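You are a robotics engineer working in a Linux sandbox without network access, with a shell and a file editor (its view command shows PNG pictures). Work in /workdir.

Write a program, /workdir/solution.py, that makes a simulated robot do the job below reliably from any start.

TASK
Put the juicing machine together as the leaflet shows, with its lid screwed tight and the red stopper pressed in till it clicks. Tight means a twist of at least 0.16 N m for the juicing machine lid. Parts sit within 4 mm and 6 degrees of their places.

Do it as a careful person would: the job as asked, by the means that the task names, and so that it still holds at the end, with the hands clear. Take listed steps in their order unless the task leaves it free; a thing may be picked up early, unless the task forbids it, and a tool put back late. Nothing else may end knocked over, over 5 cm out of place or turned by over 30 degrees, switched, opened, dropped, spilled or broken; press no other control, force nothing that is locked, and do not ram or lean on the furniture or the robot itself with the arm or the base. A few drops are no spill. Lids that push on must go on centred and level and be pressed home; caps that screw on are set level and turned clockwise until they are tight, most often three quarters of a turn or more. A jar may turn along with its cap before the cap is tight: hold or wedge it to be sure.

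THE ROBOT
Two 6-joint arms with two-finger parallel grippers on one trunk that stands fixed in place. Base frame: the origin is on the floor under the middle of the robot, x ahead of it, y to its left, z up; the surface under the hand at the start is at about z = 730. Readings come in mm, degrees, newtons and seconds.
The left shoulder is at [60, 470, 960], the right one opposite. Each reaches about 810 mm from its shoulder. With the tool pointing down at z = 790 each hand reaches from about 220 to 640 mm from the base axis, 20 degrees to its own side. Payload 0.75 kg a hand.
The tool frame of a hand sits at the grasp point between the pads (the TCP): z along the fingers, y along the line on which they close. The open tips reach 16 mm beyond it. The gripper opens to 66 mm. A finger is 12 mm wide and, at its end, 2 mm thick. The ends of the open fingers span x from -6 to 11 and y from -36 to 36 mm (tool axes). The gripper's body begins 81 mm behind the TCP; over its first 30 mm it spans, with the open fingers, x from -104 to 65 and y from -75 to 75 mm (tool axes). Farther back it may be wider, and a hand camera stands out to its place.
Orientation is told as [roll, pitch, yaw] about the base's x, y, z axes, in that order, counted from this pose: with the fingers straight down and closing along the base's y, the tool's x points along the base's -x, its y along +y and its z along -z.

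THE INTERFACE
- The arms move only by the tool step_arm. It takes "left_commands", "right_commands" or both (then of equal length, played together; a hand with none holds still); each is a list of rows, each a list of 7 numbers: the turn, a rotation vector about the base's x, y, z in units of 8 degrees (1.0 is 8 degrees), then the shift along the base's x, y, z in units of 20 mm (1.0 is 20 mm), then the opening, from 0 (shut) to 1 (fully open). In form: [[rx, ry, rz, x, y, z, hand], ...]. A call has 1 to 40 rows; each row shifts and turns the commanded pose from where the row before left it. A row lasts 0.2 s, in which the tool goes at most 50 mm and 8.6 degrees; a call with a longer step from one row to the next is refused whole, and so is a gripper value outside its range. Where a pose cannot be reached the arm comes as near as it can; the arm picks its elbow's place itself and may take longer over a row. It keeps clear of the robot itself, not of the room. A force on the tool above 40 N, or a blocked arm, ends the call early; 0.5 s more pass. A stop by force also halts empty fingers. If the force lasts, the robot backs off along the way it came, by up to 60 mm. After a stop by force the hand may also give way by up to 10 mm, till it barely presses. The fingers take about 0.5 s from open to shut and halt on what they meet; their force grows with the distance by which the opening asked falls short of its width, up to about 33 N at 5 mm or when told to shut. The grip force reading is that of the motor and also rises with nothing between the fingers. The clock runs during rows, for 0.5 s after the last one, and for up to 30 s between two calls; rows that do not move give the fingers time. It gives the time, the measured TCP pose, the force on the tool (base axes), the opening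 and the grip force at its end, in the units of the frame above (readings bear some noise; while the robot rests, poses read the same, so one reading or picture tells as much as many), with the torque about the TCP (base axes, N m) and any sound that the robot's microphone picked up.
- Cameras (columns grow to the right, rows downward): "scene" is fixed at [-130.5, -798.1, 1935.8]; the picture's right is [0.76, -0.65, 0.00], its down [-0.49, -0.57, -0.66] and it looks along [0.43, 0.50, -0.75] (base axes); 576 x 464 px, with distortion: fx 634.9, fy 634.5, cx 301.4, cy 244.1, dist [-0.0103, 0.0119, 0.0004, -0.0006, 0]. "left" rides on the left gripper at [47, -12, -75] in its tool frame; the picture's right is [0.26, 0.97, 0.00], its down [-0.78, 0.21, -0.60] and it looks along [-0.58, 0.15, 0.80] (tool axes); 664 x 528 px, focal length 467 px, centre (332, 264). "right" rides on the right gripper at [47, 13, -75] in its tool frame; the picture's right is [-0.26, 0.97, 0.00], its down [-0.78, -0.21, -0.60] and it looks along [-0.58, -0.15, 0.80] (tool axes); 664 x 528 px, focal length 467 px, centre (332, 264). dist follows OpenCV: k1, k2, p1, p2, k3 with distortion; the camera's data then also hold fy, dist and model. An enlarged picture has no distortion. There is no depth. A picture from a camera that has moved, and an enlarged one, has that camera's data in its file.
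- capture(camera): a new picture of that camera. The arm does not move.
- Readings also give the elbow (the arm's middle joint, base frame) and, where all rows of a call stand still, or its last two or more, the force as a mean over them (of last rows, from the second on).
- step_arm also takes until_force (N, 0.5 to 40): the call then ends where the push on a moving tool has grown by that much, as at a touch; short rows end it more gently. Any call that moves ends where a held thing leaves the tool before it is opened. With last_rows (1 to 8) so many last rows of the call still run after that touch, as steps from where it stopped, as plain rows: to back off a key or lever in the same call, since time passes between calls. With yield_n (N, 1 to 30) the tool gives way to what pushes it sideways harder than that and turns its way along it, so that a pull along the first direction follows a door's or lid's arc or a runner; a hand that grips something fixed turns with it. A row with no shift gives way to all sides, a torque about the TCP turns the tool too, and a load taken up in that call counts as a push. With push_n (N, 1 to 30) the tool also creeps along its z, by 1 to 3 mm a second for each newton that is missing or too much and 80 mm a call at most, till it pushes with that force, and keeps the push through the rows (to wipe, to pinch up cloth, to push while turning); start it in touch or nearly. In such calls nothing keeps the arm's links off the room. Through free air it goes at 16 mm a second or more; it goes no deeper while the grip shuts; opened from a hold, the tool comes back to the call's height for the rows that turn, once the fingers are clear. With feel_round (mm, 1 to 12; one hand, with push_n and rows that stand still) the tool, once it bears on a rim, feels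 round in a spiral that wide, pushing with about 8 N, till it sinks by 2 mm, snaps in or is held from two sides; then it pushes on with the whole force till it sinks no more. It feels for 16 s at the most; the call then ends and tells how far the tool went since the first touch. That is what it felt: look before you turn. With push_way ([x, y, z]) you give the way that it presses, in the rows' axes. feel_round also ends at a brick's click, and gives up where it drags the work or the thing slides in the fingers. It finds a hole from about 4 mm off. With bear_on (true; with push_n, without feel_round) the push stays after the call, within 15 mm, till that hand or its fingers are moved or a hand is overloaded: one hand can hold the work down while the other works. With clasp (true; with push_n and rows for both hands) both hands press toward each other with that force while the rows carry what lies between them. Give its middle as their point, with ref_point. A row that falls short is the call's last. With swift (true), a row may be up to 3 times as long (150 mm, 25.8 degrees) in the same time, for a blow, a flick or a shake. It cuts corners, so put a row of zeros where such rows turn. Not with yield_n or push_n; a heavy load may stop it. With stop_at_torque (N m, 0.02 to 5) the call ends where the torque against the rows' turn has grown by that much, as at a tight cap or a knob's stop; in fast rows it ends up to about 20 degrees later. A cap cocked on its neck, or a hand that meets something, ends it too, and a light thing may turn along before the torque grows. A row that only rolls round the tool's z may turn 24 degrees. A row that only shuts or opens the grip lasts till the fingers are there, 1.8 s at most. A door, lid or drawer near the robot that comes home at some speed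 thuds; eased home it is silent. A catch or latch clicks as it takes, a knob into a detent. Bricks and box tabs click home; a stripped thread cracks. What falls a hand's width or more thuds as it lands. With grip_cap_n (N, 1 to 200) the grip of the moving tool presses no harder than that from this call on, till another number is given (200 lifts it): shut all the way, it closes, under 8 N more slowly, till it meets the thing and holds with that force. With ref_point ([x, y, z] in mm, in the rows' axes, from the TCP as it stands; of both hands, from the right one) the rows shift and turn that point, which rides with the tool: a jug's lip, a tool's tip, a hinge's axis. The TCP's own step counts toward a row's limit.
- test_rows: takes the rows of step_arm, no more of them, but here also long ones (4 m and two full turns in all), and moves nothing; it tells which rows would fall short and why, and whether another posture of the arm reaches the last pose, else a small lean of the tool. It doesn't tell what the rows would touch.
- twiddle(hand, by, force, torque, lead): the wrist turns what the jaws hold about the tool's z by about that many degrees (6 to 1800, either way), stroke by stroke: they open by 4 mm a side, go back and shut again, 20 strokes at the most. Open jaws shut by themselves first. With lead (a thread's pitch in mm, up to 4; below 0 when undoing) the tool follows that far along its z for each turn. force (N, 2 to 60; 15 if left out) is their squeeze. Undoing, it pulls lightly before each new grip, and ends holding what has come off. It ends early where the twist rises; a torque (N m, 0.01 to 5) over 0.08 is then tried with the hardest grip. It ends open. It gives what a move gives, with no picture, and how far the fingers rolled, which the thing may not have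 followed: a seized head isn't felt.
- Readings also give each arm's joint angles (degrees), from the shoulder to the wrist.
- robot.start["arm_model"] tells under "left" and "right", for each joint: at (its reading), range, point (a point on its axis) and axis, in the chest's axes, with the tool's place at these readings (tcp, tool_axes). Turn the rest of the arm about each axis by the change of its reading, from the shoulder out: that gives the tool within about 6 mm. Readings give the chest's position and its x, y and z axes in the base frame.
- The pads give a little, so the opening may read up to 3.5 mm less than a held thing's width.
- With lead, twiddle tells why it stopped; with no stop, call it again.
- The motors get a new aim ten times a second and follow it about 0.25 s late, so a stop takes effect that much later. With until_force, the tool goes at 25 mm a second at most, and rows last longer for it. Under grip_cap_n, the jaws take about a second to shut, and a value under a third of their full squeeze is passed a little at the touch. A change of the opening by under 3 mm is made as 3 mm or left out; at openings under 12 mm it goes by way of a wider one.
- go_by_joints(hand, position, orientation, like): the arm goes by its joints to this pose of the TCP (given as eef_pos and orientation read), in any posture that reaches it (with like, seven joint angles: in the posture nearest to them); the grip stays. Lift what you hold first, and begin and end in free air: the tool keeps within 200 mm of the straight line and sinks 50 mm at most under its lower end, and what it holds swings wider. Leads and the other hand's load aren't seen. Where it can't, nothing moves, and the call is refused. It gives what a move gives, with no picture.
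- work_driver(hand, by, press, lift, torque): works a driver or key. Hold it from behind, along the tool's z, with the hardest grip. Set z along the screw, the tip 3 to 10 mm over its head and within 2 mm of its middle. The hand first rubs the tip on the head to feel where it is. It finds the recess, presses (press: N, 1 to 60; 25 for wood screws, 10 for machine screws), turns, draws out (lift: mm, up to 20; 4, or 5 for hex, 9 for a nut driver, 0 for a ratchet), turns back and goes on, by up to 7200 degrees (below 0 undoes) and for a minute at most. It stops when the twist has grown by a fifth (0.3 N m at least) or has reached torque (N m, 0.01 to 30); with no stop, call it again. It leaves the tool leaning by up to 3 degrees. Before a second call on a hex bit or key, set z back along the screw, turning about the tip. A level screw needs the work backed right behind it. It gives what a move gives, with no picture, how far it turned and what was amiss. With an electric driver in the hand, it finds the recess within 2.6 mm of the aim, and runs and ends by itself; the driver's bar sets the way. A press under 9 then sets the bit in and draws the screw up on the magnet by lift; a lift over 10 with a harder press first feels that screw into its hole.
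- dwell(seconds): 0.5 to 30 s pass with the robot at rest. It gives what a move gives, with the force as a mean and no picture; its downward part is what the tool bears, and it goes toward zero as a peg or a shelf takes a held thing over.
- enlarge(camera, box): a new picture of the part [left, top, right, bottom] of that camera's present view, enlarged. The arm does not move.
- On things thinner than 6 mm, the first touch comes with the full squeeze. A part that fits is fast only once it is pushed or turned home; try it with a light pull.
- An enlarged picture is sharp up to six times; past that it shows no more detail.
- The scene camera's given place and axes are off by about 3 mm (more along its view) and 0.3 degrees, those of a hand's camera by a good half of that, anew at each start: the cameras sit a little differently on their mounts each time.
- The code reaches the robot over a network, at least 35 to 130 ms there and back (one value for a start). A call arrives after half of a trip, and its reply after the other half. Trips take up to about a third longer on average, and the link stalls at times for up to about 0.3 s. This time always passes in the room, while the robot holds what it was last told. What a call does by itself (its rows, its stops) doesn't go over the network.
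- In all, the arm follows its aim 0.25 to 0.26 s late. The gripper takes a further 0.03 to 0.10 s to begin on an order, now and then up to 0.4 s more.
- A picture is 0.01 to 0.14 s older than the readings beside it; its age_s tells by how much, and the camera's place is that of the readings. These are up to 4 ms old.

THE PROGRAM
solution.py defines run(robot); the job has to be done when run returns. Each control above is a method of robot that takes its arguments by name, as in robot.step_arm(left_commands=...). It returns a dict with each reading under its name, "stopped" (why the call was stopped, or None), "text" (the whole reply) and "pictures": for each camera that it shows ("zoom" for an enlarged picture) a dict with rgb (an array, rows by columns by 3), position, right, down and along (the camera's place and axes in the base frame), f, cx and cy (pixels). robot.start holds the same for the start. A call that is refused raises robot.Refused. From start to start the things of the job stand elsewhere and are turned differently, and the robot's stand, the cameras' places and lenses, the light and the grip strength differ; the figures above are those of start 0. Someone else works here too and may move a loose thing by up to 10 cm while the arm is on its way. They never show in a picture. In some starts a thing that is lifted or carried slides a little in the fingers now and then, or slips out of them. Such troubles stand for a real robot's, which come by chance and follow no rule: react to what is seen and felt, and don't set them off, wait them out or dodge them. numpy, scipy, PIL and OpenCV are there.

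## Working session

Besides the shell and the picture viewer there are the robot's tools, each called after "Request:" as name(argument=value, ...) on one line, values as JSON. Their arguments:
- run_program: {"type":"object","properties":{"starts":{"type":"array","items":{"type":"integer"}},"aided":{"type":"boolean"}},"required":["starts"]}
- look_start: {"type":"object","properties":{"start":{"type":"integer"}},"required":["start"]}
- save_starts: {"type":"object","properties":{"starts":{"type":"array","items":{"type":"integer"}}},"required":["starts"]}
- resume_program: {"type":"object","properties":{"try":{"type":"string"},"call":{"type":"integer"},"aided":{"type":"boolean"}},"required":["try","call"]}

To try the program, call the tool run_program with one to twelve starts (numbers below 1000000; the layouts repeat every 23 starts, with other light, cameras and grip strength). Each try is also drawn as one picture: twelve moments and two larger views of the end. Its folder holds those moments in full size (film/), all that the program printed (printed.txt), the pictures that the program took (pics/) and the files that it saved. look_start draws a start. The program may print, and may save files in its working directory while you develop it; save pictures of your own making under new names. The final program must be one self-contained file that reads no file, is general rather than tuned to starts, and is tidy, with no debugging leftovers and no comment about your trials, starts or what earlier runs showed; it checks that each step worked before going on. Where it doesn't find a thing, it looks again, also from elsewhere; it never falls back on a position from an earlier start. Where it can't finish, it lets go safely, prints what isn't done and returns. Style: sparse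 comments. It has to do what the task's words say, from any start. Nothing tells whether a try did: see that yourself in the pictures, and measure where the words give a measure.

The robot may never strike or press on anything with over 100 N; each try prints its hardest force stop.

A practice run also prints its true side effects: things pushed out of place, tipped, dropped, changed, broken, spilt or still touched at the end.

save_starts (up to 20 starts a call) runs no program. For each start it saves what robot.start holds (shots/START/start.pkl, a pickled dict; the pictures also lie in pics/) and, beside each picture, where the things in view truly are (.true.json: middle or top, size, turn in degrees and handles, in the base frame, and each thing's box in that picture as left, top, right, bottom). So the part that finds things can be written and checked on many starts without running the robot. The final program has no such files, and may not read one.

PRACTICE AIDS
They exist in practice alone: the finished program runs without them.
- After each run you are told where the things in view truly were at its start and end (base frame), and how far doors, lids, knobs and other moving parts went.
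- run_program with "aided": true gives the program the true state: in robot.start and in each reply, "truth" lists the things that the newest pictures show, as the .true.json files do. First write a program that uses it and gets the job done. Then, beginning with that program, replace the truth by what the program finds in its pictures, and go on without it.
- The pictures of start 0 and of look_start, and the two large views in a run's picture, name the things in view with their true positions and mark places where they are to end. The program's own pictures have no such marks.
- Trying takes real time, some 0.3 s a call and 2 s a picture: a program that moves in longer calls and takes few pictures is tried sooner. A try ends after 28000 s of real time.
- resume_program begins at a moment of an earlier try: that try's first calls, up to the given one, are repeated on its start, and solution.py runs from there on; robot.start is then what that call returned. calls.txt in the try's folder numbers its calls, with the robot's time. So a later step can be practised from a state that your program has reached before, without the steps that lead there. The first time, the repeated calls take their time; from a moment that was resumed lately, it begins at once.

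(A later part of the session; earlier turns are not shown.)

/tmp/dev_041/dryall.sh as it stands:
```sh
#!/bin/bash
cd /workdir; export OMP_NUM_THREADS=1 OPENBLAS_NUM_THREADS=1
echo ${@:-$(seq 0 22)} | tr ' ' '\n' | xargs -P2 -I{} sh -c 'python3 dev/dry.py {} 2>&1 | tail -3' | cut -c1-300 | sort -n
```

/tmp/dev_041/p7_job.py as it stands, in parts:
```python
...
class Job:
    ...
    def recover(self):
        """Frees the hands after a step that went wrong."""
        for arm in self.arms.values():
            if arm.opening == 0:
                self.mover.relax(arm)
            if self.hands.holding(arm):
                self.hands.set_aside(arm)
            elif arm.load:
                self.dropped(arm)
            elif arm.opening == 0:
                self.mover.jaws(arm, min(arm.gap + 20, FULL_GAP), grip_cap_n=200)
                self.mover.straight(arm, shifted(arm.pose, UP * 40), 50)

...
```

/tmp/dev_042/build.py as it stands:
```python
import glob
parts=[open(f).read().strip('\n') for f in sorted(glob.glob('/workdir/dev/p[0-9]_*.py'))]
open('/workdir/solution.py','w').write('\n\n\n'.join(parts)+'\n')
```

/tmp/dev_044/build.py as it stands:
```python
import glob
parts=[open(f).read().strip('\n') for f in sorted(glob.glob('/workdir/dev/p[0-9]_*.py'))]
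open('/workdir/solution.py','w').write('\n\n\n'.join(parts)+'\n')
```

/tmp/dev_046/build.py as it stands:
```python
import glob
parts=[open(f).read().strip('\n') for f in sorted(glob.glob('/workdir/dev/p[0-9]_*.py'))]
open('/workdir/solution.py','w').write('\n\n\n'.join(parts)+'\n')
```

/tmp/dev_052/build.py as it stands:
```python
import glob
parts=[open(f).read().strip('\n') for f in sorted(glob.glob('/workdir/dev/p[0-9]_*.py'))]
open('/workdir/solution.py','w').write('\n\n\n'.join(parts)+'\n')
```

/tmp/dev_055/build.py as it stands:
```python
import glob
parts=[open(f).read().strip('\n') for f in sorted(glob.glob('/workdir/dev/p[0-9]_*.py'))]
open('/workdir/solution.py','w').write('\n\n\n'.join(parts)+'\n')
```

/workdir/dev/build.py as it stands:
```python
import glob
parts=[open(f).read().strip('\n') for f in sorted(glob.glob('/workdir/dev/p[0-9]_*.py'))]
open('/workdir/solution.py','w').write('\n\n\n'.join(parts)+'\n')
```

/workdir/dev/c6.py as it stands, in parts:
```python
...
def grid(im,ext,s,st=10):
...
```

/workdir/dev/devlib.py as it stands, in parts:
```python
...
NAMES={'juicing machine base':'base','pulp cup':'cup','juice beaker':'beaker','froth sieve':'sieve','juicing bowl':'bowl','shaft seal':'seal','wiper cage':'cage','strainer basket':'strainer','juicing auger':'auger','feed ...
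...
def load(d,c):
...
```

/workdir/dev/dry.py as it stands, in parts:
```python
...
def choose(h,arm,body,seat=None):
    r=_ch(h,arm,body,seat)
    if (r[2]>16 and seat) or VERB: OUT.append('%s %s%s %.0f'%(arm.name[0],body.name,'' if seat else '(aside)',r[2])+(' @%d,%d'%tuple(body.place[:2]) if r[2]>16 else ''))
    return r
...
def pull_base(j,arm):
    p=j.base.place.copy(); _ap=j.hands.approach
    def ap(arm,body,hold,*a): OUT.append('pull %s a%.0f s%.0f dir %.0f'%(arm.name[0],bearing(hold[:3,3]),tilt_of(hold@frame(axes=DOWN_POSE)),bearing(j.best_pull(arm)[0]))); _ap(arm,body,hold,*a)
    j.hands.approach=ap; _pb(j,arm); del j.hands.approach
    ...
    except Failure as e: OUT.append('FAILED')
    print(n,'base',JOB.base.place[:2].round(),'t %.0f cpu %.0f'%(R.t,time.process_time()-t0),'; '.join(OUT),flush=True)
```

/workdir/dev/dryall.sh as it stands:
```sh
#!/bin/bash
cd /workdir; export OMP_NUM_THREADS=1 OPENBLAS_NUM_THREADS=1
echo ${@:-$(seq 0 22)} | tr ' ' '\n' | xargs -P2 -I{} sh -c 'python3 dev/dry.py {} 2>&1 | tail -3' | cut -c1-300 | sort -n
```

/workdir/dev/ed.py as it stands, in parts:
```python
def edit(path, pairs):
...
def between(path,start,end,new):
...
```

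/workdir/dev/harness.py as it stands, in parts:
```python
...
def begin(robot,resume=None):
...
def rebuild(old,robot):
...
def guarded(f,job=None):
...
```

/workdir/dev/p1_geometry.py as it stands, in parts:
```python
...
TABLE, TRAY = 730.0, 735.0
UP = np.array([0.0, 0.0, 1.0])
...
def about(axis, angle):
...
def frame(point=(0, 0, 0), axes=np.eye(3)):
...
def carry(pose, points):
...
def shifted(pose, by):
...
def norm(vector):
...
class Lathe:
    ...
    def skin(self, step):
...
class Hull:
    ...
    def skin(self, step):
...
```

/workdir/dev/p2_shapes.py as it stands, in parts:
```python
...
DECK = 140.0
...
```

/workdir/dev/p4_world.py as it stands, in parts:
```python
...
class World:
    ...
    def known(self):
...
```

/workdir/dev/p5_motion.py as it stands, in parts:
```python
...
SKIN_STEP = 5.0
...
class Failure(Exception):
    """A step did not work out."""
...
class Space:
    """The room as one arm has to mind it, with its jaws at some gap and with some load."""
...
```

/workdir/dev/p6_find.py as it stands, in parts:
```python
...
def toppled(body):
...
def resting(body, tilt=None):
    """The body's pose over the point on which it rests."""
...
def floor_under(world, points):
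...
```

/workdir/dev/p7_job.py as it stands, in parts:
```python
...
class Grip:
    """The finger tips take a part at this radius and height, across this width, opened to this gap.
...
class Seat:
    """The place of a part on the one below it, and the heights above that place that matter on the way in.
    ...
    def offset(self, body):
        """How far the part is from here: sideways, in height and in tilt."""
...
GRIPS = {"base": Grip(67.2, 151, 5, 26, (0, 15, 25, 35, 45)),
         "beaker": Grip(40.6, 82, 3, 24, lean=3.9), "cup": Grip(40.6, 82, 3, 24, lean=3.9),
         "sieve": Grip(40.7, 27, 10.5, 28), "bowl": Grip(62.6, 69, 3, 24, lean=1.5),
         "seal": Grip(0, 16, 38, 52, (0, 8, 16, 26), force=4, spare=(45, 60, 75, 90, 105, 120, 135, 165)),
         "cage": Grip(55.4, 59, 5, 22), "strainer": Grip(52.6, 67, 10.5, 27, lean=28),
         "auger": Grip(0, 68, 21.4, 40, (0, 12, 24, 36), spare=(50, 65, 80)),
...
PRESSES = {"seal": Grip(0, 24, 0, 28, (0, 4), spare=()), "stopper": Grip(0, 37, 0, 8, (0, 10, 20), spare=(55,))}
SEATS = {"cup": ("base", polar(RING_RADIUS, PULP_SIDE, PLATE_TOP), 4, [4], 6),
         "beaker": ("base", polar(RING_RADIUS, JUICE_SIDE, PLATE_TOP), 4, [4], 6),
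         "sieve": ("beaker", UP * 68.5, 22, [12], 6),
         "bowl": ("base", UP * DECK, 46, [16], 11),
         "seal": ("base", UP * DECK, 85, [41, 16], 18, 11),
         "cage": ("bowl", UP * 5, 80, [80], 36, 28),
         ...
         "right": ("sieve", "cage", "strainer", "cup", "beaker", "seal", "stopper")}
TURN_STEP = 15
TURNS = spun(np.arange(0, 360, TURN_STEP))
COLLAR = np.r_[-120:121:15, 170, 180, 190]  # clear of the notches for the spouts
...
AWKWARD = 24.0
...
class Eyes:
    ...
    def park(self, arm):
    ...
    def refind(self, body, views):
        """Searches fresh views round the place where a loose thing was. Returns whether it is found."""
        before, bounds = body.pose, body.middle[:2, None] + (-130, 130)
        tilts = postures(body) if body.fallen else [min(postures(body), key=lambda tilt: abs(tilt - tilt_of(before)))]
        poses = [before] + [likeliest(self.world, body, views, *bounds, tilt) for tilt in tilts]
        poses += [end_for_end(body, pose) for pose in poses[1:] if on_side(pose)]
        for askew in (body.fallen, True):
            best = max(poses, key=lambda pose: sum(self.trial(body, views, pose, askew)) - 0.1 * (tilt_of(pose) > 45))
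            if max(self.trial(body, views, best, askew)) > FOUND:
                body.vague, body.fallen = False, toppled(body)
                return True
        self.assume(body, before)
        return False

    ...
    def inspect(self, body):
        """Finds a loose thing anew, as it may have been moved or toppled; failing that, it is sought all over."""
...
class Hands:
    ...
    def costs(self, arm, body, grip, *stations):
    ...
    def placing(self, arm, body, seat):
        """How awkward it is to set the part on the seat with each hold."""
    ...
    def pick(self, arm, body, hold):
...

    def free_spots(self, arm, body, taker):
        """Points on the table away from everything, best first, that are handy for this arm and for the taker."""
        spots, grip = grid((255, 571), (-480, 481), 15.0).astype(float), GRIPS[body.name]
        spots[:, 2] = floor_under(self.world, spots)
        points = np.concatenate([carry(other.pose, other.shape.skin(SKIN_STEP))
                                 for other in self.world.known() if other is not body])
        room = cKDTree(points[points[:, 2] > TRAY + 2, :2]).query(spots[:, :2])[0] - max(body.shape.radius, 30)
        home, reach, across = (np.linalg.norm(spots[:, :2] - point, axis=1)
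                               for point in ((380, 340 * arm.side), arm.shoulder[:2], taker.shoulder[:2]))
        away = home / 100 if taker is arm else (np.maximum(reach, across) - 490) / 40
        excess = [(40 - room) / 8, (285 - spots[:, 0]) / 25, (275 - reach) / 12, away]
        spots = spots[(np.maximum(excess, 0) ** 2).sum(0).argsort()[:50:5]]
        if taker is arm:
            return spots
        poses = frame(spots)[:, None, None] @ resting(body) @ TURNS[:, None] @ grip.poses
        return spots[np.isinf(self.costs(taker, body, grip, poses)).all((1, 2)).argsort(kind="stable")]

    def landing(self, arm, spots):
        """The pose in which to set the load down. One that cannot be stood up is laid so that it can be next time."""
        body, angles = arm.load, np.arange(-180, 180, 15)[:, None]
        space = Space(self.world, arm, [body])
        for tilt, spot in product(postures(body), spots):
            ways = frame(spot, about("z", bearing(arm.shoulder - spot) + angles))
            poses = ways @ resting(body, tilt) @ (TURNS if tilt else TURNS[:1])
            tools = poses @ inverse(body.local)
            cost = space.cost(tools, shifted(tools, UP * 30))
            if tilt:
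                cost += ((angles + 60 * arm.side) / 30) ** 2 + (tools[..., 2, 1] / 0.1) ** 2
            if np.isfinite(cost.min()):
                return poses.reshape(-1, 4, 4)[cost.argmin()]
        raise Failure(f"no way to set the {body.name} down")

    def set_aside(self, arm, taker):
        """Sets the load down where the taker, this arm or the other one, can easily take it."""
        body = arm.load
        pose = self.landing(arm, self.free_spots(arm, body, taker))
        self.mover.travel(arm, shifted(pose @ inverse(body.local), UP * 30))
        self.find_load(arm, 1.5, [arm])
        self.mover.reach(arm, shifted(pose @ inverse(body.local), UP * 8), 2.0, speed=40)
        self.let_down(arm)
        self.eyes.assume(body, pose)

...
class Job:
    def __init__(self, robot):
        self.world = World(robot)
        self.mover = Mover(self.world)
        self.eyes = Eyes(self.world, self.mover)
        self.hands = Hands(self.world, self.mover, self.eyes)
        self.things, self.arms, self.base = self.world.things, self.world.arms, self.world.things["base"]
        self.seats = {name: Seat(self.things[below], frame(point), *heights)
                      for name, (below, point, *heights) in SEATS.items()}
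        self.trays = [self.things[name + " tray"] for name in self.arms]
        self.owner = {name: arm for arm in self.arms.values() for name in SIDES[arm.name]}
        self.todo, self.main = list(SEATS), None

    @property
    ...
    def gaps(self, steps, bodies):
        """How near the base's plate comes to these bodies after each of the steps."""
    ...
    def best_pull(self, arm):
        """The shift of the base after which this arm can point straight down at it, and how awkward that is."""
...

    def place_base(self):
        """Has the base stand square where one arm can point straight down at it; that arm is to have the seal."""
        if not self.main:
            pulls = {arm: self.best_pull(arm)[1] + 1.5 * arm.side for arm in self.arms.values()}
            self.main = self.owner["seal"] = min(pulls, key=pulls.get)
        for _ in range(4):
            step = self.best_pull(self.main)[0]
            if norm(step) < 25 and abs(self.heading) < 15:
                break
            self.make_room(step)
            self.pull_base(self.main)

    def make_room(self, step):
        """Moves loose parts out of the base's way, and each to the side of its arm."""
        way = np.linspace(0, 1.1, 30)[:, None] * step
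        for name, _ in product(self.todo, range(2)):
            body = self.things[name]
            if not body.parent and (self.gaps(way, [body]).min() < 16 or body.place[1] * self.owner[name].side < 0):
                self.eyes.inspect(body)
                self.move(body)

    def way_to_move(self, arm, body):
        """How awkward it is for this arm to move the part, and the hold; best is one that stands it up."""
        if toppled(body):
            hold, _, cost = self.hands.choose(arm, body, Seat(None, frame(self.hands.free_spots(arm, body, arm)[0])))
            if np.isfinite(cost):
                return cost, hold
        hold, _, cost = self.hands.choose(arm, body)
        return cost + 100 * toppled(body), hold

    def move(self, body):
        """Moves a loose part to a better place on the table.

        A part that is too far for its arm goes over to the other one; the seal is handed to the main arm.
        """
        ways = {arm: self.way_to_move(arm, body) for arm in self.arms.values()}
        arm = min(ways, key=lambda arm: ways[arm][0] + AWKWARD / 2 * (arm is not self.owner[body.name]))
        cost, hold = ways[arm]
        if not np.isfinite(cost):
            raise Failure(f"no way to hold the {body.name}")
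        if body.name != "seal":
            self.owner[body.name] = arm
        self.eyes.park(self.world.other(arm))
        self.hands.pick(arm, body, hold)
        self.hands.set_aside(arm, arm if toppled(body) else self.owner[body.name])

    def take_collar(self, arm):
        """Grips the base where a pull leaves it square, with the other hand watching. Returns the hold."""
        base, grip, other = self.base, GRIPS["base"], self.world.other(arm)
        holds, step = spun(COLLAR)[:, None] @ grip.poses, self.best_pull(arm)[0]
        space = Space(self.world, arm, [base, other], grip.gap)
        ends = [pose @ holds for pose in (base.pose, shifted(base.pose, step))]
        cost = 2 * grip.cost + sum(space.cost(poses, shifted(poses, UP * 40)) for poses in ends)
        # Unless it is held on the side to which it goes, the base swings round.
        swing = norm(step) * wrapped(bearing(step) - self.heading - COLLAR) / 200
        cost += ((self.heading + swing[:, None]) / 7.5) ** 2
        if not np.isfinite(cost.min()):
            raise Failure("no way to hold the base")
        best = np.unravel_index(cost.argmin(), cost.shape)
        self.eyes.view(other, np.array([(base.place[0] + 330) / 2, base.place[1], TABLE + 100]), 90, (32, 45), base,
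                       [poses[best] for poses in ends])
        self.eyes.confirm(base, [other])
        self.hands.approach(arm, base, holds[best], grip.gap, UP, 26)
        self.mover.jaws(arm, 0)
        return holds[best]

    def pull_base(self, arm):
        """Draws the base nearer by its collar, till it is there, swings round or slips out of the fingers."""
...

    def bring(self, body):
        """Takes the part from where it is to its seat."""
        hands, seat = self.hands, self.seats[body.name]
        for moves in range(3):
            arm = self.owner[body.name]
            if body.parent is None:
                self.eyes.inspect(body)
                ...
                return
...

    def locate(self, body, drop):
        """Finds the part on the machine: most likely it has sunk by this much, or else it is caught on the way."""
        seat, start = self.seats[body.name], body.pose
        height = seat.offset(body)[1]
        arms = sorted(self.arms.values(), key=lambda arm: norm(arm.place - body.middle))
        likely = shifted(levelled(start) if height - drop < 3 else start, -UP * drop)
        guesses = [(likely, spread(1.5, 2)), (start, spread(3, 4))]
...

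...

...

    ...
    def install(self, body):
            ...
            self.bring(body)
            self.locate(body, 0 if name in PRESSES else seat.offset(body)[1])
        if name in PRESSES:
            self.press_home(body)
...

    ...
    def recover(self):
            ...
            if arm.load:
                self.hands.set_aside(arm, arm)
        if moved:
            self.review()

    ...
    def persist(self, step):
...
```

```bash
cd /workdir/dev; python3 - <<'E'
from ed import *
edit('p7_job.py',[
('''        A part that is too far for its arm goes over to the other one; the seal is handed to the main arm.
''','''        One that is too far for its arm is taken by the other arm, which keeps it or hands it over.
'''),
('''        if body.name != "seal":
            self.owner[body.name] = arm
''','''        if body.name not in HANDED_OVER:
            self.owner[body.name] = arm
'''),
('''TURN_STEP = 15
''','''HANDED_OVER = ("seal", "stopper")  # only one of the arms can set these in
TURN_STEP = 15
'''),
])
edit('dry.py',[("    return T\n","""    for k,n,off in (('trayL','hopper',(103,-90,0)),('trayR','cage',(100,75,0))):
        if k not in T and n in T:
            c=np.array(T[n]['centre'])-about('z',T[n]['yaw']+90)@off
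            T[k]=dict(name=[a for a in NAMES if NAMES[a]==k][0],centre=c,yaw=T[n]['yaw'],foot_top_z=[730,739])
    return T
""")])
E
python3 /tmp/q2.py; timeout 500 bash dryall.sh 2>&1 | cut -c1-200 | head -40
```

```text
0 [521.  -1.] 6 l [-163.   26.] 8.3 r [-158.  -25.] 7.1 seal [ 484. -332.]
1 [612.  56.] 6 l [-240.  -13.] 1.3 r [-269.  -57.] 38.2 seal [ 267. -129.]
2 [590.  97.] -2 l [-220.  -47.] 2.4 r [-242. -108.] 25.4 seal [ 297. -203.]
3 [566. -61.] 2 l [-219.   71.] 22.4 r [-195.   10.] 1.5 seal [ 252. -454.]
4 [537.  50.] 5 l [-165.   -9.] 1.4 r [-165.  -95.] 4.7 seal [260. -98.]
5 [540.  58.] 0 l [-170.   -9.] 1.4 r [-198.  -53.] 44.4 seal [ 544. -287.]
6 [558. -63.] 2 l [-205.   79.] 20.7 r [-189.   20.] 1.3 seal [ 228. -327.]
7 [544.  46.] 2 l [-175.    0.] 1.2 r [-201.  -43.] 42.3 seal [ 448. -180.]
8 [523. -54.] 3 l [-186.   40.] 59.3 r [-150.    8.] 1.1 seal [ 379. -268.]
9 [497. -38.] 2 l [-147.   48.] 20.9 r [-125.   -7.] 1.0 seal [ 271. -305.]
10 [511. -45.] 7 l [-171.   36.] 49.8 r [-140.    0.] 0.9 seal [ 286. -245.]
11 [546.  33.] 0 l [-175.    9.] 1.2 r [-174.  -77.] 66.6 seal [ 420. -155.]
12 [560.  52.] 2 l [-190.  -10.] 1.2 r [-209.  -68.] 22.3 seal [ 271. -120.]
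13 [546. -56.] 3 l [-203.   54.] 35.8 r [-175.    9.] 1.1 seal [ 253. -307.]
14 [559.   1.] -4 l [-205.   11.] 17.5 r [-198.  -31.] 9.4 seal [ 266. -210.]
15 [572. -46.] 6 l [-232.   37.] 47.1 r [-200.    0.] 1.0 seal [ 542. -370.]
16 [535.  93.] -4 l [-168.  -27.] 5.4 r [-167. -135.] 72.4 seal [ 324. -214.]
17 [531. -62.] -3 l [-159.  103.] 68.8 r [-159.   17.] 1.1 seal [ 370. -255.]
18 [571.  57.] 1 l [-200.  -10.] 1.1 r [-200. -102.] 5.3 seal [ 290. -153.]
19 [488.  10.] 0 l [-129.   14.] 11.5 r [-121.  -47.] 3.2 seal [ 264. -311.]
20 [487.  -8.] 1 l [-133.   21.] 17.4 r [-114.  -37.] 1.5 seal [ 264. -459.]
21 [530.  -2.] -3 l [-174.   18.] 13.8 r [-161.  -34.] 5.1 seal [ 484. -305.]
22 [594. -44.] 3 l [-259.   27.] 58.6 r [-225.    0.] 1.2 seal [ 426. -293.]
0 base [356. -23.] t 609 cpu 31 pull r a-166 s25 dir -171; pull r a-166 s25 dir -171; pull r a-166 s25 dir -171; pull r a-166 s25 dir -171; pull r a-166 s25 dir -171
1 base [373.  43.] t 581 cpu 24 move seal 267,-129>300,330; pull l a175 s35 dir -177
2 base [370.  41.] t 620 cpu 24 move seal 297,-203>285,0; move seal 285,0>285,315; pull l a-172 s15 dir -168
3 base [372. -39.] t 617 cpu 31 pull r a-176 s25 dir 177; pull r a-176 s25 dir 177; pull r a-176 s25 dir 177; pull r a-176 s25 dir 177; pull r a-176 s25 dir 177; r seal 17 @252,-454
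4 base [375.  47.] t 574 cpu 22 move seal 260,-98>300,330; pull l a178 s15 dir -177
5 base [372.  41.] t 620 cpu 25 move seal 544,-287>285,0; move seal 285,0>285,315; pull l a178 s15 dir -177
6 base [373. -41.] t 596 cpu 30 pull r a172 s15 dir 174; pull r a172 s15 dir 174; pull r a172 s15 dir 174; pull r a172 s15 dir 174; pull r a172 s15 dir 174; r seal 18 @228,-327
7 base [375.  45.] t 618 cpu 22 move seal 448,-180>285,0; move seal 285,0>285,315; pull l a178 s15 dir 180
8 base [372. -39.] t 594 cpu 33 pull r a-178 s15 dir 177; pull r a-178 s15 dir 177; pull r a-178 s15 dir 177; pull r a-178 s15 dir 177; pull r a-178 s15 dir 177
9 base [369. -42.] t 605 cpu 29 pull r a-178 s15 dir -177; pull r a-178 s15 dir -177; pull r a-178 s15 dir -177; pull r a-178 s15 dir -177; pull r a-178 s15 dir -177
10 base [371. -39.] t 595 cpu 33 pull r a-178 s15 dir 180; pull r a-178 s15 dir 180; pull r a-178 s15 dir 180; pull r a-178 s15 dir 180; pull r a-178 s15 dir 180
11 base [373.  38.] t 595 cpu 26 move seal 420,-155>285,0; move seal 285,0>300,330; pull l a176 s25 dir 177
12 base [370.  44.] t 601 cpu 24 move seal 271,-120>285,315; pull l a176 s25 dir -177
13 base [372. -39.] t 605 cpu 34 pull r a-178 s15 dir 177; pull r a-178 s15 dir 177; pull r a-178 s15 dir 177; pull r a-178 s15 dir 177; pull r a-178 s15 dir 177
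14 base [398. -35.] t 610 cpu 35 pull r a-165 s35 dir -171; pull r a-165 s35 dir -171; pull r a-165 s35 dir -171; pull r a-165 s35 dir -171; pull r a-165 s35 dir -171
15 base [371. -41.] t 602 cpu 32 pull r a-176 s25 dir 180; pull r a-176 s25 dir 180; pull r a-176 s25 dir 180; pull r a-176 s25 dir 180; pull r a-176 s25 dir 180
16 base [374.  47.] t 624 cpu 24 move seal 324,-214>285,0; move seal 285,0>300,330; pull l a-172 s15 dir -171
17 base [371. -46.] t 579 cpu 33 pull r a172 s15 dir 174; pull r a172 s15 dir 174; pull r a172 s15 dir 174; pull r a172 s15 dir 174; pull r a172 s15 dir 174
18 base [378.  44.] t 600 cpu 23 move seal 290,-153>285,315; pull l a176 s25 dir -177
19 base [369. -34.] t 595 cpu 31 pull r a-168 s15 dir -159; pull r a-168 s15 dir -159; pull r a-168 s15 dir -159; pull r a-168 s15 dir -159; pull r a-168 s15 dir -159
20 base [373. -38.] t 592 cpu 29 pull r a-168 s15 dir -162; pull r a-168 s15 dir -162; pull r a-168 s15 dir -162; pull r a-168 s15 dir -162; pull r a-168 s15 dir -162; r seal 16 @264,-459
21 base [369. -36.] t 594 cpu 25 move sieve 262,-196>255,-270; pull r a-166 s25 dir -168
22 base [372. -38.] t 619 cpu 37 pull r a-175 s35 dir 180; pull r a-175 s35 dir 180; pull r a-175 s35 dir 180; pull r a-175 s35 dir 180; pull r a-175 s35 dir 180
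```

```bash
cd /workdir/dev; sed -i 's/    p=j.base.place.copy(); _ap=j.hands.approach/    R.width=7; p=j.base.place.copy(); _ap=j.hands.approach/' dry.py; cat > /tmp/h6.py <<'E'
import sys; sys.path.insert(0,'/workdir/dev')
from replay import *
n0,old=pickle.load(open('/workdir/runs/059_start133/ck_bowl.pkl','rb')); job=harness.rebuild(old,None); w=job.world
L,Rr=w.arms['left'],w.arms['right']; b=w.things['seal']; print(n0,b.place,job.base.place,job.owner['seal'].name)
t=time.process_time(); sp=job.hands.free_spots(Rr,b,L); print(time.process_time()-t)
keep=b.local
for s in sp:
    b.local=frame(s); print(s,['%.1f'%job.hands.choose(a,b)[2] for a in (L,Rr)],'%.1f'%job.hands.choose(L,b,job.seats['seal'])[2])
print('grid')
for x in (255,285,315,345,450,480,510):
    row=[]
    for y in range(-60,-241,-30):
        b.local=frame((x,y,730)); row.append('%5.0f'%job.hands.choose(L,b)[2])
    print(x,*row)
E
python3 /tmp/h6.py; timeout 400 bash dryall.sh 0 3 6 8 9 10 13 14 15 17 19 20 22 2>&1 | cut -c1-200 | head -40
```

```text
460 [ 285. -135.  730.] [368.7   49.44 730.53] left
0.7679259599999999
[495.   0. 730.] ['inf', '6.1'] inf
[ 270. -165.  730.] ['21.8', '0.2'] inf
[ 270. -135.  730.] ['inf', '0.2'] inf
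[ 300. -135.  730.] ['inf', '0.2'] inf
[ 345. -120.  730.] ['inf', '0.2'] inf
[ 315. -120.  730.] ['inf', '0.3'] inf
[405. -90. 730.] ['inf', '0.4'] inf
[525. -15. 730.] ['inf', '3.0'] inf
[465. -60. 730.] ['inf', '0.8'] inf
[435. -90. 730.] ['inf', '0.2'] inf
grid
255   inf   inf   inf   inf   inf   inf   inf
285   inf   inf   inf   inf   inf   inf   inf
315   inf   inf   inf   inf   inf   inf   inf
345   inf   inf   inf   inf   inf   inf   inf
450   inf   inf   inf   inf   inf   inf   inf
480   inf   inf   inf   inf   inf   inf   inf
510   inf   inf   inf   inf   inf   inf   inf
0 base [359. -23.] t 561 cpu 22 pull r a-166 s25 dir -171
3 base [373. -41.] t 581 cpu 27 pull r a-176 s25 dir 177; r seal 17 @252,-454
6 base [369. -42.] t 591 cpu 28 pull r a172 s15 dir 174; r seal 18 @228,-327
8 base [372. -41.] t 563 cpu 27 pull r a-178 s15 dir 177
9 base [369. -42.] t 579 cpu 25 pull r a-178 s15 dir -177
10 base [371. -38.] t 563 cpu 26 pull r a-178 s15 dir 180
13 base [372. -40.] t 567 cpu 25 pull r a-178 s15 dir 177
14 base [401. -36.] t 541 cpu 25 pull r a-165 s35 dir -171
15 base [371. -40.] t 588 cpu 25 pull r a-176 s25 dir 180
17 base [370. -48.] t 543 cpu 28 pull r a172 s15 dir 174
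19 base [371. -40.] t 553 cpu 24 pull r a-168 s15 dir -159
20 base [370. -43.] t 573 cpu 26 pull r a-168 s15 dir -162; r seal 16 @264,-459
22 base [374. -38.] t 577 cpu 25 pull r a-175 s35 dir 180
```

```bash
cd /workdir/dev; python3 - <<'E'
from ed import *
edit('p7_job.py',[
('''        spots = spots[(np.maximum(excess, 0) ** 2).sum(0).argsort()[:50:5]]
        if taker is arm:
            return spots
        poses = frame(spots)[:, None, None] @ resting(body) @ TURNS[:, None] @ grip.poses
        return spots[np.isinf(self.costs(taker, body, grip, poses)).all((1, 2)).argsort(kind="stable")]
''','''        spots = spots[(np.maximum(excess, 0) ** 2).sum(0).argsort()[:50]]
        if taker is arm:
            return spots[::5]
        poses = frame(spots)[:, None, None] @ resting(body) @ TURNS[:, None] @ grip.poses[grip.cost < AWKWARD]
        cost = self.costs(taker, body, grip, poses, shifted(poses, UP * 60)).min((1, 2))
        return spots[np.argsort(cost / 4 + np.arange(len(spots)))]
'''),])
E
sed -i 's/^for s in sp:/for s in sp[:8]:/; /^print(.grid.)/,$d' /tmp/h6.py; python3 /tmp/h6.py; timeout 400 bash dryall.sh 2 5 7 11 16 2>&1 | cut -c1-200; cd ..; cat > solution.py <<'E'
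"""practice only"""
import sys; sys.path.insert(0,'/workdir/dev')
from harness import *
import harness
def run(robot):
    job=begin(robot,'/workdir/runs/059_start133/ck_bowl.pkl'); job.main=job.owner['seal']=job.arms['left']
    guarded(lambda:job.persist(job.next_part),job)
E
```

```text
460 [ 285. -135.  730.] [368.7   49.44 730.53] left
1.44220767
[ 255. -165.  730.] ['16.2', '0.2'] inf
[ 270. -165.  730.] ['21.8', '0.2'] inf
[ 270. -135.  730.] ['inf', '0.2'] inf
[ 255. -135.  730.] ['inf', '0.5'] inf
[ 255. -120.  730.] ['inf', '0.5'] inf
[ 300. -135.  730.] ['inf', '0.3'] inf
[ 285. -135.  730.] ['inf', '0.2'] inf
[510.   0. 730.] ['inf', '5.6'] inf
5 base [372.  41.] t 620 cpu 36 move seal 544,-287>285,0; move seal 285,0>285,315; pull l a178 s15 dir -177
7 base [375.  45.] t 618 cpu 34 move seal 448,-180>285,0; move seal 285,0>285,315; pull l a178 s15 dir 180
16 base [374.  47.] t 624 cpu 40 move seal 324,-214>285,0; move seal 285,0>300,330; pull l a-172 s15 dir -171
```

```bash
cd /workdir/dev; (/usr/bin/env time -v python3 dry.py 2 2>&1 || true) | grep -i "base \|maximum res\|error\|signal" ; python3 - <<'E'
from ed import *
edit('p7_job.py',[
('''        poses = frame(spots)[:, None, None] @ resting(body) @ TURNS[:, None] @ grip.poses[grip.cost < AWKWARD]
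        cost = self.costs(taker, body, grip, poses, shifted(poses, UP * 60)).min((1, 2))
        return spots[np.argsort(cost / 4 + np.arange(len(spots)))]
''','''        space = Space(self.world, taker, [body, arm], grip.gap)
        poses = resting(body) @ TURNS[:, None] @ grip.poses[grip.cost < AWKWARD]
        cost = [rank + space.cost(shifted(poses, spot), shifted(poses, spot + UP * 60)).min() / 4
                for rank, spot in enumerate(spots)]
        return spots[np.argsort(cost)]
'''),])
edit('dry.py',[("'t %.0f cpu %.0f'%(R.t,time.process_time()-t0)","'t %.0f cpu %.0f mem %d'%(R.t,time.process_time()-t0,__import__('resource').getrusage(0).ru_maxrss/1000)")])
E
python3 /tmp/h6.py | head -5; timeout 400 bash dryall.sh 2 5 11 16 2>&1 | cut -c1-200
```

```text
460 [ 285. -135.  730.] [368.7   49.44 730.53] left
1.4127303690000002
[ 255. -165.  730.] ['16.2', '0.2'] inf
[ 270. -165.  730.] ['21.8', '0.2'] inf
[ 270. -135.  730.] ['inf', '0.2'] inf
2 base [370.  41.] t 620 cpu 36 mem 227 move seal 297,-203>285,0; move seal 285,0>285,315; pull l a-172 s15 dir -168
5 base [372.  41.] t 620 cpu 35 mem 227 move seal 544,-287>285,0; move seal 285,0>285,315; pull l a178 s15 dir -177
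11 base [373.  38.] t 595 cpu 36 mem 228 move seal 420,-155>285,0; move seal 285,0>300,330; pull l a176 s25 dir 177
16 base [374.  47.] t 624 cpu 33 mem 230 move seal 324,-214>285,0; move seal 285,0>300,330; pull l a-172 s15 dir -171
```

```bash
cd /workdir; cat solution.py
```

```text
"""practice only"""
import sys; sys.path.insert(0,'/workdir/dev')
from harness import *
import harness
def run(robot):
    job=begin(robot,'/workdir/runs/059_start133/ck_bowl.pkl'); job.main=job.owner['seal']=job.arms['left']
    guarded(lambda:job.persist(job.next_part),job)
```

Request:
resume_program(try="059_start133", call=460, aided=true)

```text
start 133: the program ran to its end; ended at 551 s after 0 calls; force stops 0; side effects: none; picture: runs/060_start133/film.png
truly, at the start (base frame, mm): juicing machine base middle [534.0, 56.0, 823.0], turned -89.0 degrees; pulp cup middle [541.0, -413.0, 782.0], turned -88.0 degrees; juice beaker middle [535.0, -213.0, 782.0], turned -88.0 degrees; froth sieve middle [453.0, -316.0, 750.0], turned -88.0 degrees; juicing bowl middle [608.0, 465.0, 777.0], turned -89.0 degrees; shaft seal middle [290.0, -153.0, 740.0], turned -43.0 degrees; wiper cage middle [661.0, -235.0, 766.0], turned -88.0 degrees; strainer basket middle [665.0, -385.0, 772.0], turned -88.0 degrees; juicing auger middle [514.0, 309.0, 775.0], turned -89.0 degrees; feed hopper middle [639.0, 310.0, 757.0], turned -89.0 degrees; food pusher middle [416.0, 349.0, 780.0], turned -161.0 degrees; juicing machine lid middle [442.0, 471.0, 775.0], turned -89.0 degrees; spout stopper middle [449.0, -392.0, 746.0], turned -129.0 degrees; juicing machine fittings tray middle [563.0, -313.0, 734.0], turned -88.0 degrees
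truly, at the end (base frame, mm): juicing machine base middle [331.0, 51.0, 823.0], turned -93.0 degrees; pulp cup middle [270.0, 128.0, 789.0], turned -5.0 degrees; juice beaker middle [263.0, -17.0, 788.0], turned -58.0 degrees; froth sieve middle [264.0, -16.0, 825.0], turned 2.0 degrees; juicing bowl middle [351.0, 51.0, 912.0], turned -93.0 degrees; shaft seal middle [287.0, -132.0, 740.0], turned 112.0 degrees; wiper cage middle [661.0, -235.0, 766.0], turned -88.0 degrees; strainer basket middle [665.0, -385.0, 772.0], turned -88.0 degrees; juicing auger middle [514.0, 309.0, 775.0], turned -89.0 degrees; feed hopper middle [639.0, 310.0, 757.0], turned -89.0 degrees; food pusher middle [416.0, 349.0, 780.0], turned -161.0 degrees; juicing machine lid middle [442.0, 471.0, 775.0], turned -89.0 degrees; spout stopper middle [451.0, -394.0, 746.0], turned -39.0 degrees
```

```bash
cd /workdir; python3 dev/build.py; grep -n "SAY\|!!\|TRUTH\|MOVE\|EXC\|choose\|refind\|PICK" runs/060_start133/log.txt | cut -c1-200 | head -50
```

```text
3: 551 #460   TRUTH bowl: true in base [-17.5   1. ] z [140. 225.] tilt 0 yaw 0;
```

```bash
cd /workdir; cat > solution.py <<'E'
"""practice only"""
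import sys; sys.path.insert(0,'/workdir/dev')
from harness import *
import harness
def run(robot):
    job=begin(robot,'/workdir/runs/059_start133/ck_bowl.pkl'); job.main=job.owner['seal']=job.arms['left']; job.todo.pop(0)
    guarded(lambda:job.persist(job.next_part),job)
E
```

```text
(no output)
```

Request:
resume_program(try="059_start133", call=460, aided=true)

```text
start 133: the program ran to its end; ended at 738 s after 111 calls; force stops 0; side effects: none; picture: runs/061_start133/film.png
truly, at the start (base frame, mm): juicing machine base middle [534.0, 56.0, 823.0], turned -89.0 degrees; pulp cup middle [541.0, -413.0, 782.0], turned -88.0 degrees; juice beaker middle [535.0, -213.0, 782.0], turned -88.0 degrees; froth sieve middle [453.0, -316.0, 750.0], turned -88.0 degrees; juicing bowl middle [608.0, 465.0, 777.0], turned -89.0 degrees; shaft seal middle [290.0, -153.0, 740.0], turned -43.0 degrees; wiper cage middle [661.0, -235.0, 766.0], turned -88.0 degrees; strainer basket middle [665.0, -385.0, 772.0], turned -88.0 degrees; juicing auger middle [514.0, 309.0, 775.0], turned -89.0 degrees; feed hopper middle [639.0, 310.0, 757.0], turned -89.0 degrees; food pusher middle [416.0, 349.0, 780.0], turned -161.0 degrees; juicing machine lid middle [442.0, 471.0, 775.0], turned -89.0 degrees; spout stopper middle [449.0, -392.0, 746.0], turned -129.0 degrees; juicing machine fittings tray middle [563.0, -313.0, 734.0], turned -88.0 degrees
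truly, at the end (base frame, mm): juicing machine base middle [331.0, 51.0, 823.0], turned -93.0 degrees; pulp cup middle [270.0, 128.0, 789.0], turned -5.0 degrees; juice beaker middle [263.0, -17.0, 788.0], turned -58.0 degrees; froth sieve middle [264.0, -16.0, 825.0], turned 2.0 degrees; juicing bowl middle [351.0, 51.0, 912.0], turned -93.0 degrees; shaft seal middle [257.0, -166.0, 740.0], turned -79.0 degrees; wiper cage middle [661.0, -235.0, 766.0], turned -88.0 degrees; strainer basket middle [665.0, -385.0, 772.0], turned -88.0 degrees; juicing auger middle [514.0, 309.0, 775.0], turned -89.0 degrees; feed hopper middle [639.0, 310.0, 757.0], turned -89.0 degrees; food pusher middle [416.0, 349.0, 780.0], turned -161.0 degrees; juicing machine lid middle [442.0, 471.0, 775.0], turned -89.0 degrees; spout stopper middle [451.0, -394.0, 746.0], turned -39.0 degrees; juicing machine fittings tray middle [563.0, -313.0, 734.0], turned -88.0 degrees
Failure gave up after 6 attempts
```

```bash
cd /workdir; python3 dev/build.py; d=$(ls -d runs/*_start133 | tail -1); echo $d; grep -n "SAY\|!!\|TRUTH\|MOVE\|EXC\|choose\|refind\|PICK" $d/log.txt | cut -c1-200 | head -50
```

```text
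runs/061_start133
4: 554 #462   refind seal True [ 287.5 -131.9  730. ] tilt 0 | true [287.0, -132.0, 740.0] 0
5: 554 #462  choose seal cost inf z at pick [-0.   -0.26  0.97] put [-0.02 -0.26  0.97] [368.  52. 867.]
6: 554 #462  MOVE seal
7: 554 #462  choose seal cost inf z at pick [-0.   -0.26  0.97]
8: 554 #462  choose seal cost 0.2 z at pick [ 0. -0. -1.]
9: 559 #463  PICK right seal
38: 601 #492   refind seal True [ 285.9 -152.   730. ] tilt 0 | true [285.0, -152.0, 740.0] 0
39: 601 #492  choose seal cost inf z at pick [-0.   -0.26  0.97] put [-0.02 -0.26  0.97] [369.  52. 867.]
40: 601 #492  MOVE seal
41: 601 #492  choose seal cost inf z at pick [-0.   -0.26  0.97]
42: 601 #492  choose seal cost 0.2 z at pick [ 0. -0. -1.]
43: 604 #493  PICK right seal
72: 637 #520   refind seal True [ 253.8 -164.5  730. ] tilt 0 | true [253.0, -165.0, 740.0] 0
73: 637 #520  choose seal cost inf z at pick [ 0.   -0.26  0.97] put [-0.02 -0.26  0.97] [369.  52. 867.]
74: 637 #520  MOVE seal
75: 637 #520  choose seal cost inf z at pick [ 0.   -0.26  0.97]
76: 637 #520  choose seal cost 0.2 z at pick [-0. -0. -1.]
77: 640 #521  PICK right seal
104: 667 #546 SAY setback: no way to bring the seal to its place bring:673 < install:743 < next_part:804 < attempt:793
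109: 673 #549   refind seal True [ 257.4 -165.9  730. ] tilt 0 | true [257.0, -166.0, 740.0] 0
110: 673 #549  choose seal cost inf z at pick [ 0.   -0.26  0.97] put [-0.02 -0.26  0.97] [369.  52. 867.]
111: 673 #549  MOVE seal
112: 673 #549  choose seal cost 10.4 z at pick [-0.   -0.44 -0.9 ]
113: 673 #549  choose seal cost 0.2 z at pick [-0. -0. -1.]
114: 678 #550  PICK left seal
124: 690 #559    !! step_arm None ["left hand out of reach, approached as far as the arm can: row 1 (row 1: the arm would meet the robot's body; short by 4.0 mm and 1.0 degrees)"]
125: 690 #559 SAY setback: the left arm was out of reach check:237 < reach:219 < approach:288 < pick:294 < move:606 < bring:671 < install:743 < next_part:804 < attempt:793
129: 694 #561   refind seal True [ 257.2 -165.5  730. ] tilt 0 | true [257.0, -166.0, 740.0] 0
130: 694 #561  choose seal cost inf z at pick [ 0.   -0.26  0.97] put [-0.02 -0.26  0.97] [369.  52. 867.]
131: 694 #561  MOVE seal
132: 694 #561  choose seal cost 10.5 z at pick [-0.   -0.44 -0.9 ]
133: 694 #561  choose seal cost 0.2 z at pick [-0. -0. -1.]
134: 700 #562  PICK left seal
136: 700 #562 SAY setback: no free way for the left hand travel:233 < approach:280 < pick:294 < move:606 < bring:671 < install:743 < next_part:804 < attempt:793
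140: 707 #564   refind seal True [ 257.3 -165.9  730. ] tilt 0 | true [257.0, -166.0, 740.0] 0
141: 707 #564  choose seal cost inf z at pick [-0.   -0.26  0.97] put [-0.02 -0.26  0.97] [369.  52. 867.]
142: 707 #564  MOVE seal
143: 707 #564  choose seal cost 10.6 z at pick [ 0.   -0.44 -0.9 ]
144: 707 #564  choose seal cost 0.2 z at pick [ 0. -0. -1.]
145: 713 #565  PICK left seal
147: 713 #565 SAY setback: no free way for the left hand travel:233 < approach:280 < pick:294 < move:606 < bring:671 < install:743 < next_part:804 < attempt:793
151: 719 #567   refind seal True [ 257.4 -166.   730. ] tilt 0 | true [257.0, -166.0, 740.0] 0
152: 719 #567  choose seal cost inf z at pick [ 0.   -0.26  0.97] put [-0.02 -0.26  0.97] [368.  52. 867.]
153: 719 #567  MOVE seal
154: 719 #567  choose seal cost 10.5 z at pick [-0.   -0.44 -0.9 ]
155: 719 #567  choose seal cost 0.2 z at pick [-0. -0. -1.]
156: 725 #568  PICK left seal
158: 725 #568 SAY setback: no free way for the left hand travel:233 < approach:280 < pick:294 < move:606 < bring:671 < install:743 < next_part:804 < attempt:793
162: 732 #570   refind seal True [ 257.4 -166.   730. ] tilt 0 | true [257.0, -166.0, 740.0] 0
163: 732 #570  choose seal cost inf z at pick [-0.   -0.26  0.97] put [-0.02 -0.26  0.97] [368.  52. 867.]
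```

```bash
cd /workdir; cat > /tmp/h7.py <<'E'
import sys; sys.path.insert(0,'/workdir/dev')
from replay import *
n0,old=pickle.load(open('/workdir/runs/059_start133/ck_bowl.pkl','rb')); job=harness.rebuild(old,None); w=job.world
L,Rr=w.arms['left'],w.arms['right']; b=w.things['seal']; base=job.base; keep=base.local.copy()
each=np.array(sorted({s*x for x in (0,8,16,26,45,60,75,90,105,120,135,165) for s in(-1,1)})*2)
for pos,arm in (((369,49),Rr),((375,55),Rr),((385,48),Rr),((370,-42),L),((400,-36),L),((369,49),L)):
    base.local=frame((*pos,730),keep[:3,:3])
    row=[]
    for floor in (11,16,20,24,28,32):
        s=Seat(base,frame(UP*DECK),85,[41,floor],floor+4,floor)
        c=job.hands.placing(arm,b,s)+GRIPS['seal'].cost; i=np.unravel_index(c.argmin(),c.shape); row.append('%d: %.0f s%d'%(floor,c.min(),each[i[1]]))
    print(pos,arm.name,'%.0f'%norm((base.place-arm.shoulder)[:2]),' | '.join(row))
E
python3 /tmp/h7.py; grep -h "choose seal" runs/055_start1{06,11,21,22,23,24,25,26,27}/log.txt | grep put | cut -c1-120 | head -12
```

```text
(369, 49) right 604 11: inf s-165 | 16: inf s-165 | 20: inf s-165 | 24: inf s-165 | 28: inf s-165 | 32: 13 s16
(375, 55) right 612 11: inf s-165 | 16: inf s-165 | 20: inf s-165 | 24: inf s-165 | 28: inf s-165 | 32: 16 s16
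(385, 48) right 612 11: inf s-165 | 16: inf s-165 | 20: inf s-165 | 24: inf s-165 | 28: inf s-165 | 32: 16 s16
(370, -42) left 599 11: inf s-165 | 16: inf s-165 | 20: inf s-165 | 24: 17 s16 | 28: 13 s-16 | 32: 7 s16
(400, -36) left 610 11: inf s-165 | 16: inf s-165 | 20: inf s-165 | 24: inf s-165 | 28: 14 s-16 | 32: 9 s16
(369, 49) left 522 11: 5 s0 | 16: 4 s0 | 20: 3 s0 | 24: 2 s0 | 28: 1 s0 | 32: 1 s0
 296 #257  choose seal cost 5.6 z at pick [-0.  0. -1.] put [-0. -0. -1.] [371. -38. 897.]
 277 #253  choose seal cost 9.7 z at pick [-0. -0. -1.] put [-0. -0. -1.] [367. -42. 896.]
 292 #263  choose seal cost 17.3 z at pick [-0.14 -0.   -0.99] put [-0.03  0.13 -0.99] [360. -44. 896.]
 383 #307  choose seal cost 8.1 z at pick [ 0. -0. -1.] put [-0. -0. -1.] [370.  42. 897.]
 325 #292  choose seal cost 4.8 z at pick [ 0. -0. -1.] put [-0. -0. -1.] [376. -46. 896.]
 283 #257  choose seal cost 8.6 z at pick [-0.  0. -1.] put [-0. -0. -1.] [368. -43. 896.]
 320 #272  choose seal cost 6.5 z at pick [-0.  0. -1.] put [-0. -0. -1.] [372. -47. 896.]
 380 #323  choose seal cost 8.6 z at pick [-0.  0. -1.] put [-0.   -0.01 -1.  ] [374.  45. 897.]
 540 #436  choose seal cost 8.8 z at pick [ 0.  0. -1.] put [ 0. -0. -1.] [374.  41. 897.]
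```

```bash
cd /workdir/dev; rm -rf /tmp/dev_061; cp -r /workdir/dev /tmp/dev_061; python3 - <<'E'
from ed import *
edit('p7_job.py',[
('''HANDED_OVER = ("seal", "stopper")  # only one of the arms can set these in
''',''),
('"seal": Grip(0, 16, 38, 52,','"seal": Grip(0, 16, 38, 49,'),
('''    def set_aside(self, arm, taker):
        """Sets the load down where the taker, this arm or the other one, can easily take it."""
        body = arm.load
        pose = self.landing(arm, self.free_spots(arm, body, taker))
''','''    def set_aside(self, arm):
        """Sets the load down where it is easy to take again."""
        body = arm.load
        pose = self.landing(arm, self.free_spots(arm, body))
'''),
("        self.todo, self.main = list(SEATS), None\n","        self.todo = list(SEATS)\n"),
("                self.hands.set_aside(arm, arm)\n","                self.hands.set_aside(arm)\n"),
('''        hands, seat = self.hands, self.seats[body.name]
        for moves in range(3):
            arm = self.owner[body.name]
''','''        hands = self.hands
        for moves in range(3):
            arm = self.owner[body.name]
            seat = self.seat_for(arm, body)
'''),
('''    def bring(self, body):
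''','''    def seat_for(self, arm, body):
        """A far hand has to slant, which leaves it no room deep in the bowl; it lets the seal slide down the shaft."""
        seat = self.seats[body.name]
        if body.name == "seal" and norm((self.base.place - arm.shoulder)[:2]) > 550:
            return Seat(seat.below, seat.local, seat.top, seat.gates[:1], engaged=37, floor=32)
        return seat

    def bring(self, body):
'''),
('''            self.locate(body, 0 if name in PRESSES else seat.offset(body)[1])
''','''            height = seat.offset(body)[1]
            self.locate(body, max(height - seat.gates[-1], 0) if name in PRESSES else height)
'''),
])
between('p7_job.py','    def free_spots(','    def landing(','''    def free_spots(self, arm, body):
        """Points on the table that are away from everything and handy for this arm, best first."""
        spots = grid((255, 571), (-480, 481), 15.0).astype(float)
        spots[:, 2] = floor_under(self.world, spots)
        points = np.concatenate([carry(other.pose, other.shape.skin(SKIN_STEP))
                                 for other in self.world.known() if other is not body])
        room = cKDTree(points[points[:, 2] > TRAY + 2, :2]).query(spots[:, :2])[0] - max(body.shape.radius, 30)
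        away, reach = (np.linalg.norm(spots[:, :2] - point, axis=1) for point in ((380, 340 * arm.side), arm.shoulder[:2]))
        excess = [(40 - room) / 8, (285 - spots[:, 0]) / 25, (275 - reach) / 12, away / 100]
        return spots[(np.maximum(excess, 0) ** 2).sum(0).argsort()[:50:5]]

'''.replace('''        away, reach = (np.linalg.norm(spots[:, :2] - point, axis=1) for point in ((380, 340 * arm.side), arm.shoulder[:2]))
''','''        away, reach = (np.linalg.norm(spots[:, :2] - point, axis=1)
                       for point in ((380, 340 * arm.side), arm.shoulder[:2]))
'''))
between('p7_job.py','    def place_base(','    def take_collar(','''    def place_base(self):
        """Has the base stand square where one of the arms can point straight down at it."""
        for _ in range(4):
            pulls = {arm: self.best_pull(arm) for arm in self.arms.values()}
            arm = min(pulls, key=lambda arm: pulls[arm][1] + 5 * (norm(pulls[arm][0]) > 25))
            if norm(pulls[arm][0]) <= 25 and abs(self.heading) < 15:
                break
            self.make_room(pulls[arm][0])
            self.pull_base(arm)

    def make_room(self, step):
        """Moves loose parts out of the base's way."""
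        for body in (self.things[name] for name in self.todo):
            if not body.parent and self.gaps(np.linspace(0, 1.1, 30)[:, None] * step, [body]).min() < 16:
                self.eyes.inspect(body)
                self.move(body)

    def way_to_move(self, arm, body):
        """How awkward it is for this arm to move the part, and the hold; best is one that stands it up."""
        if toppled(body):
            hold, _, cost = self.hands.choose(arm, body, Seat(None, frame(self.hands.free_spots(arm, body)[0])))
            if np.isfinite(cost):
                return cost, hold
        hold, _, cost = self.hands.choose(arm, body)
        return cost + 100 * toppled(body), hold

    def move(self, body):
        """Moves a loose part to a better place on the table. One that is too far for its arm goes to the other."""
        ways = {arm: self.way_to_move(arm, body) for arm in self.arms.values()}
        arm = min(ways, key=lambda arm: ways[arm][0] + AWKWARD * (arm is not self.owner[body.name]))
        cost, hold = ways[arm]
        if not np.isfinite(cost):
            raise Failure(f"no way to hold the {body.name}")
        self.owner[body.name] = arm
        self.eyes.park(self.world.other(arm))
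        self.hands.pick(arm, body, hold)
        self.hands.set_aside(arm)

''')
E
sed -i 's/if (r\[2\]>16 and seat) or VERB/if (r[2]>(8 if body.name=="seal" else 16) and seat) or VERB/' dry.py; timeout 560 bash dryall.sh 2>&1 | cut -c1-200
```

```text
0 base [359. -23.] t 561 cpu 23 mem 227 pull r a-166 s25 dir -171
1 base [371.  44.] t 552 cpu 25 mem 228 pull l a175 s35 dir -177
2 base [374.  38.] t 553 cpu 25 mem 227 pull l a-172 s15 dir -168
3 base [373. -41.] t 587 cpu 27 mem 229 pull r a-176 s25 dir 177; r seal 17 @252,-454
4 base [375.  48.] t 571 cpu 23 mem 227 move seal 260,-98>300,-330; pull l a178 s15 dir -177
5 base [373.  41.] t 546 cpu 23 mem 227 pull l a178 s15 dir -177
6 base [369. -42.] t 580 cpu 26 mem 227 pull r a172 s15 dir 174; r seal 18 @228,-327
7 base [373.  43.] t 568 cpu 23 mem 229 pull l a178 s15 dir 180
8 base [372. -41.] t 563 cpu 25 mem 228 pull r a-178 s15 dir 177
9 base [369. -42.] t 572 cpu 23 mem 229 pull r a-178 s15 dir -177
10 base [371. -38.] t 563 cpu 24 mem 228 pull r a-178 s15 dir 180
11 base [370.  43.] t 565 cpu 24 mem 227 pull l a176 s25 dir 177
12 base [372.  43.] t 546 cpu 24 mem 228 pull l a176 s25 dir -177
13 base [372. -40.] t 567 cpu 26 mem 229 pull r a-178 s15 dir 177; r seal 9
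14 base [362. -26.] t 615 cpu 30 mem 227 pull r a-165 s35 dir -171; pull l a120 s0 dir 123; pull r a-90 s0 dir -75
15 base [371. -40.] t 588 cpu 23 mem 226 pull r a-176 s25 dir 180
16 base [372.  52.] t 570 cpu 21 mem 228 pull l a-172 s15 dir -171
17 base [370. -48.] t 592 cpu 27 mem 233 pull r a172 s15 dir 174
18 base [373.  42.] t 547 cpu 23 mem 229 pull l a176 s25 dir -177
19 base [371. -40.] t 553 cpu 23 mem 227 pull r a-168 s15 dir -159; r seal 9
20 base [370. -43.] t 578 cpu 24 mem 227 pull r a-168 s15 dir -162; r seal 17 @264,-459
21 base [369. -36.] t 584 cpu 25 mem 227 move sieve 262,-196>255,-270; pull r a-166 s25 dir -168
22 base [374. -38.] t 577 cpu 26 mem 229 pull r a-175 s35 dir 180
```

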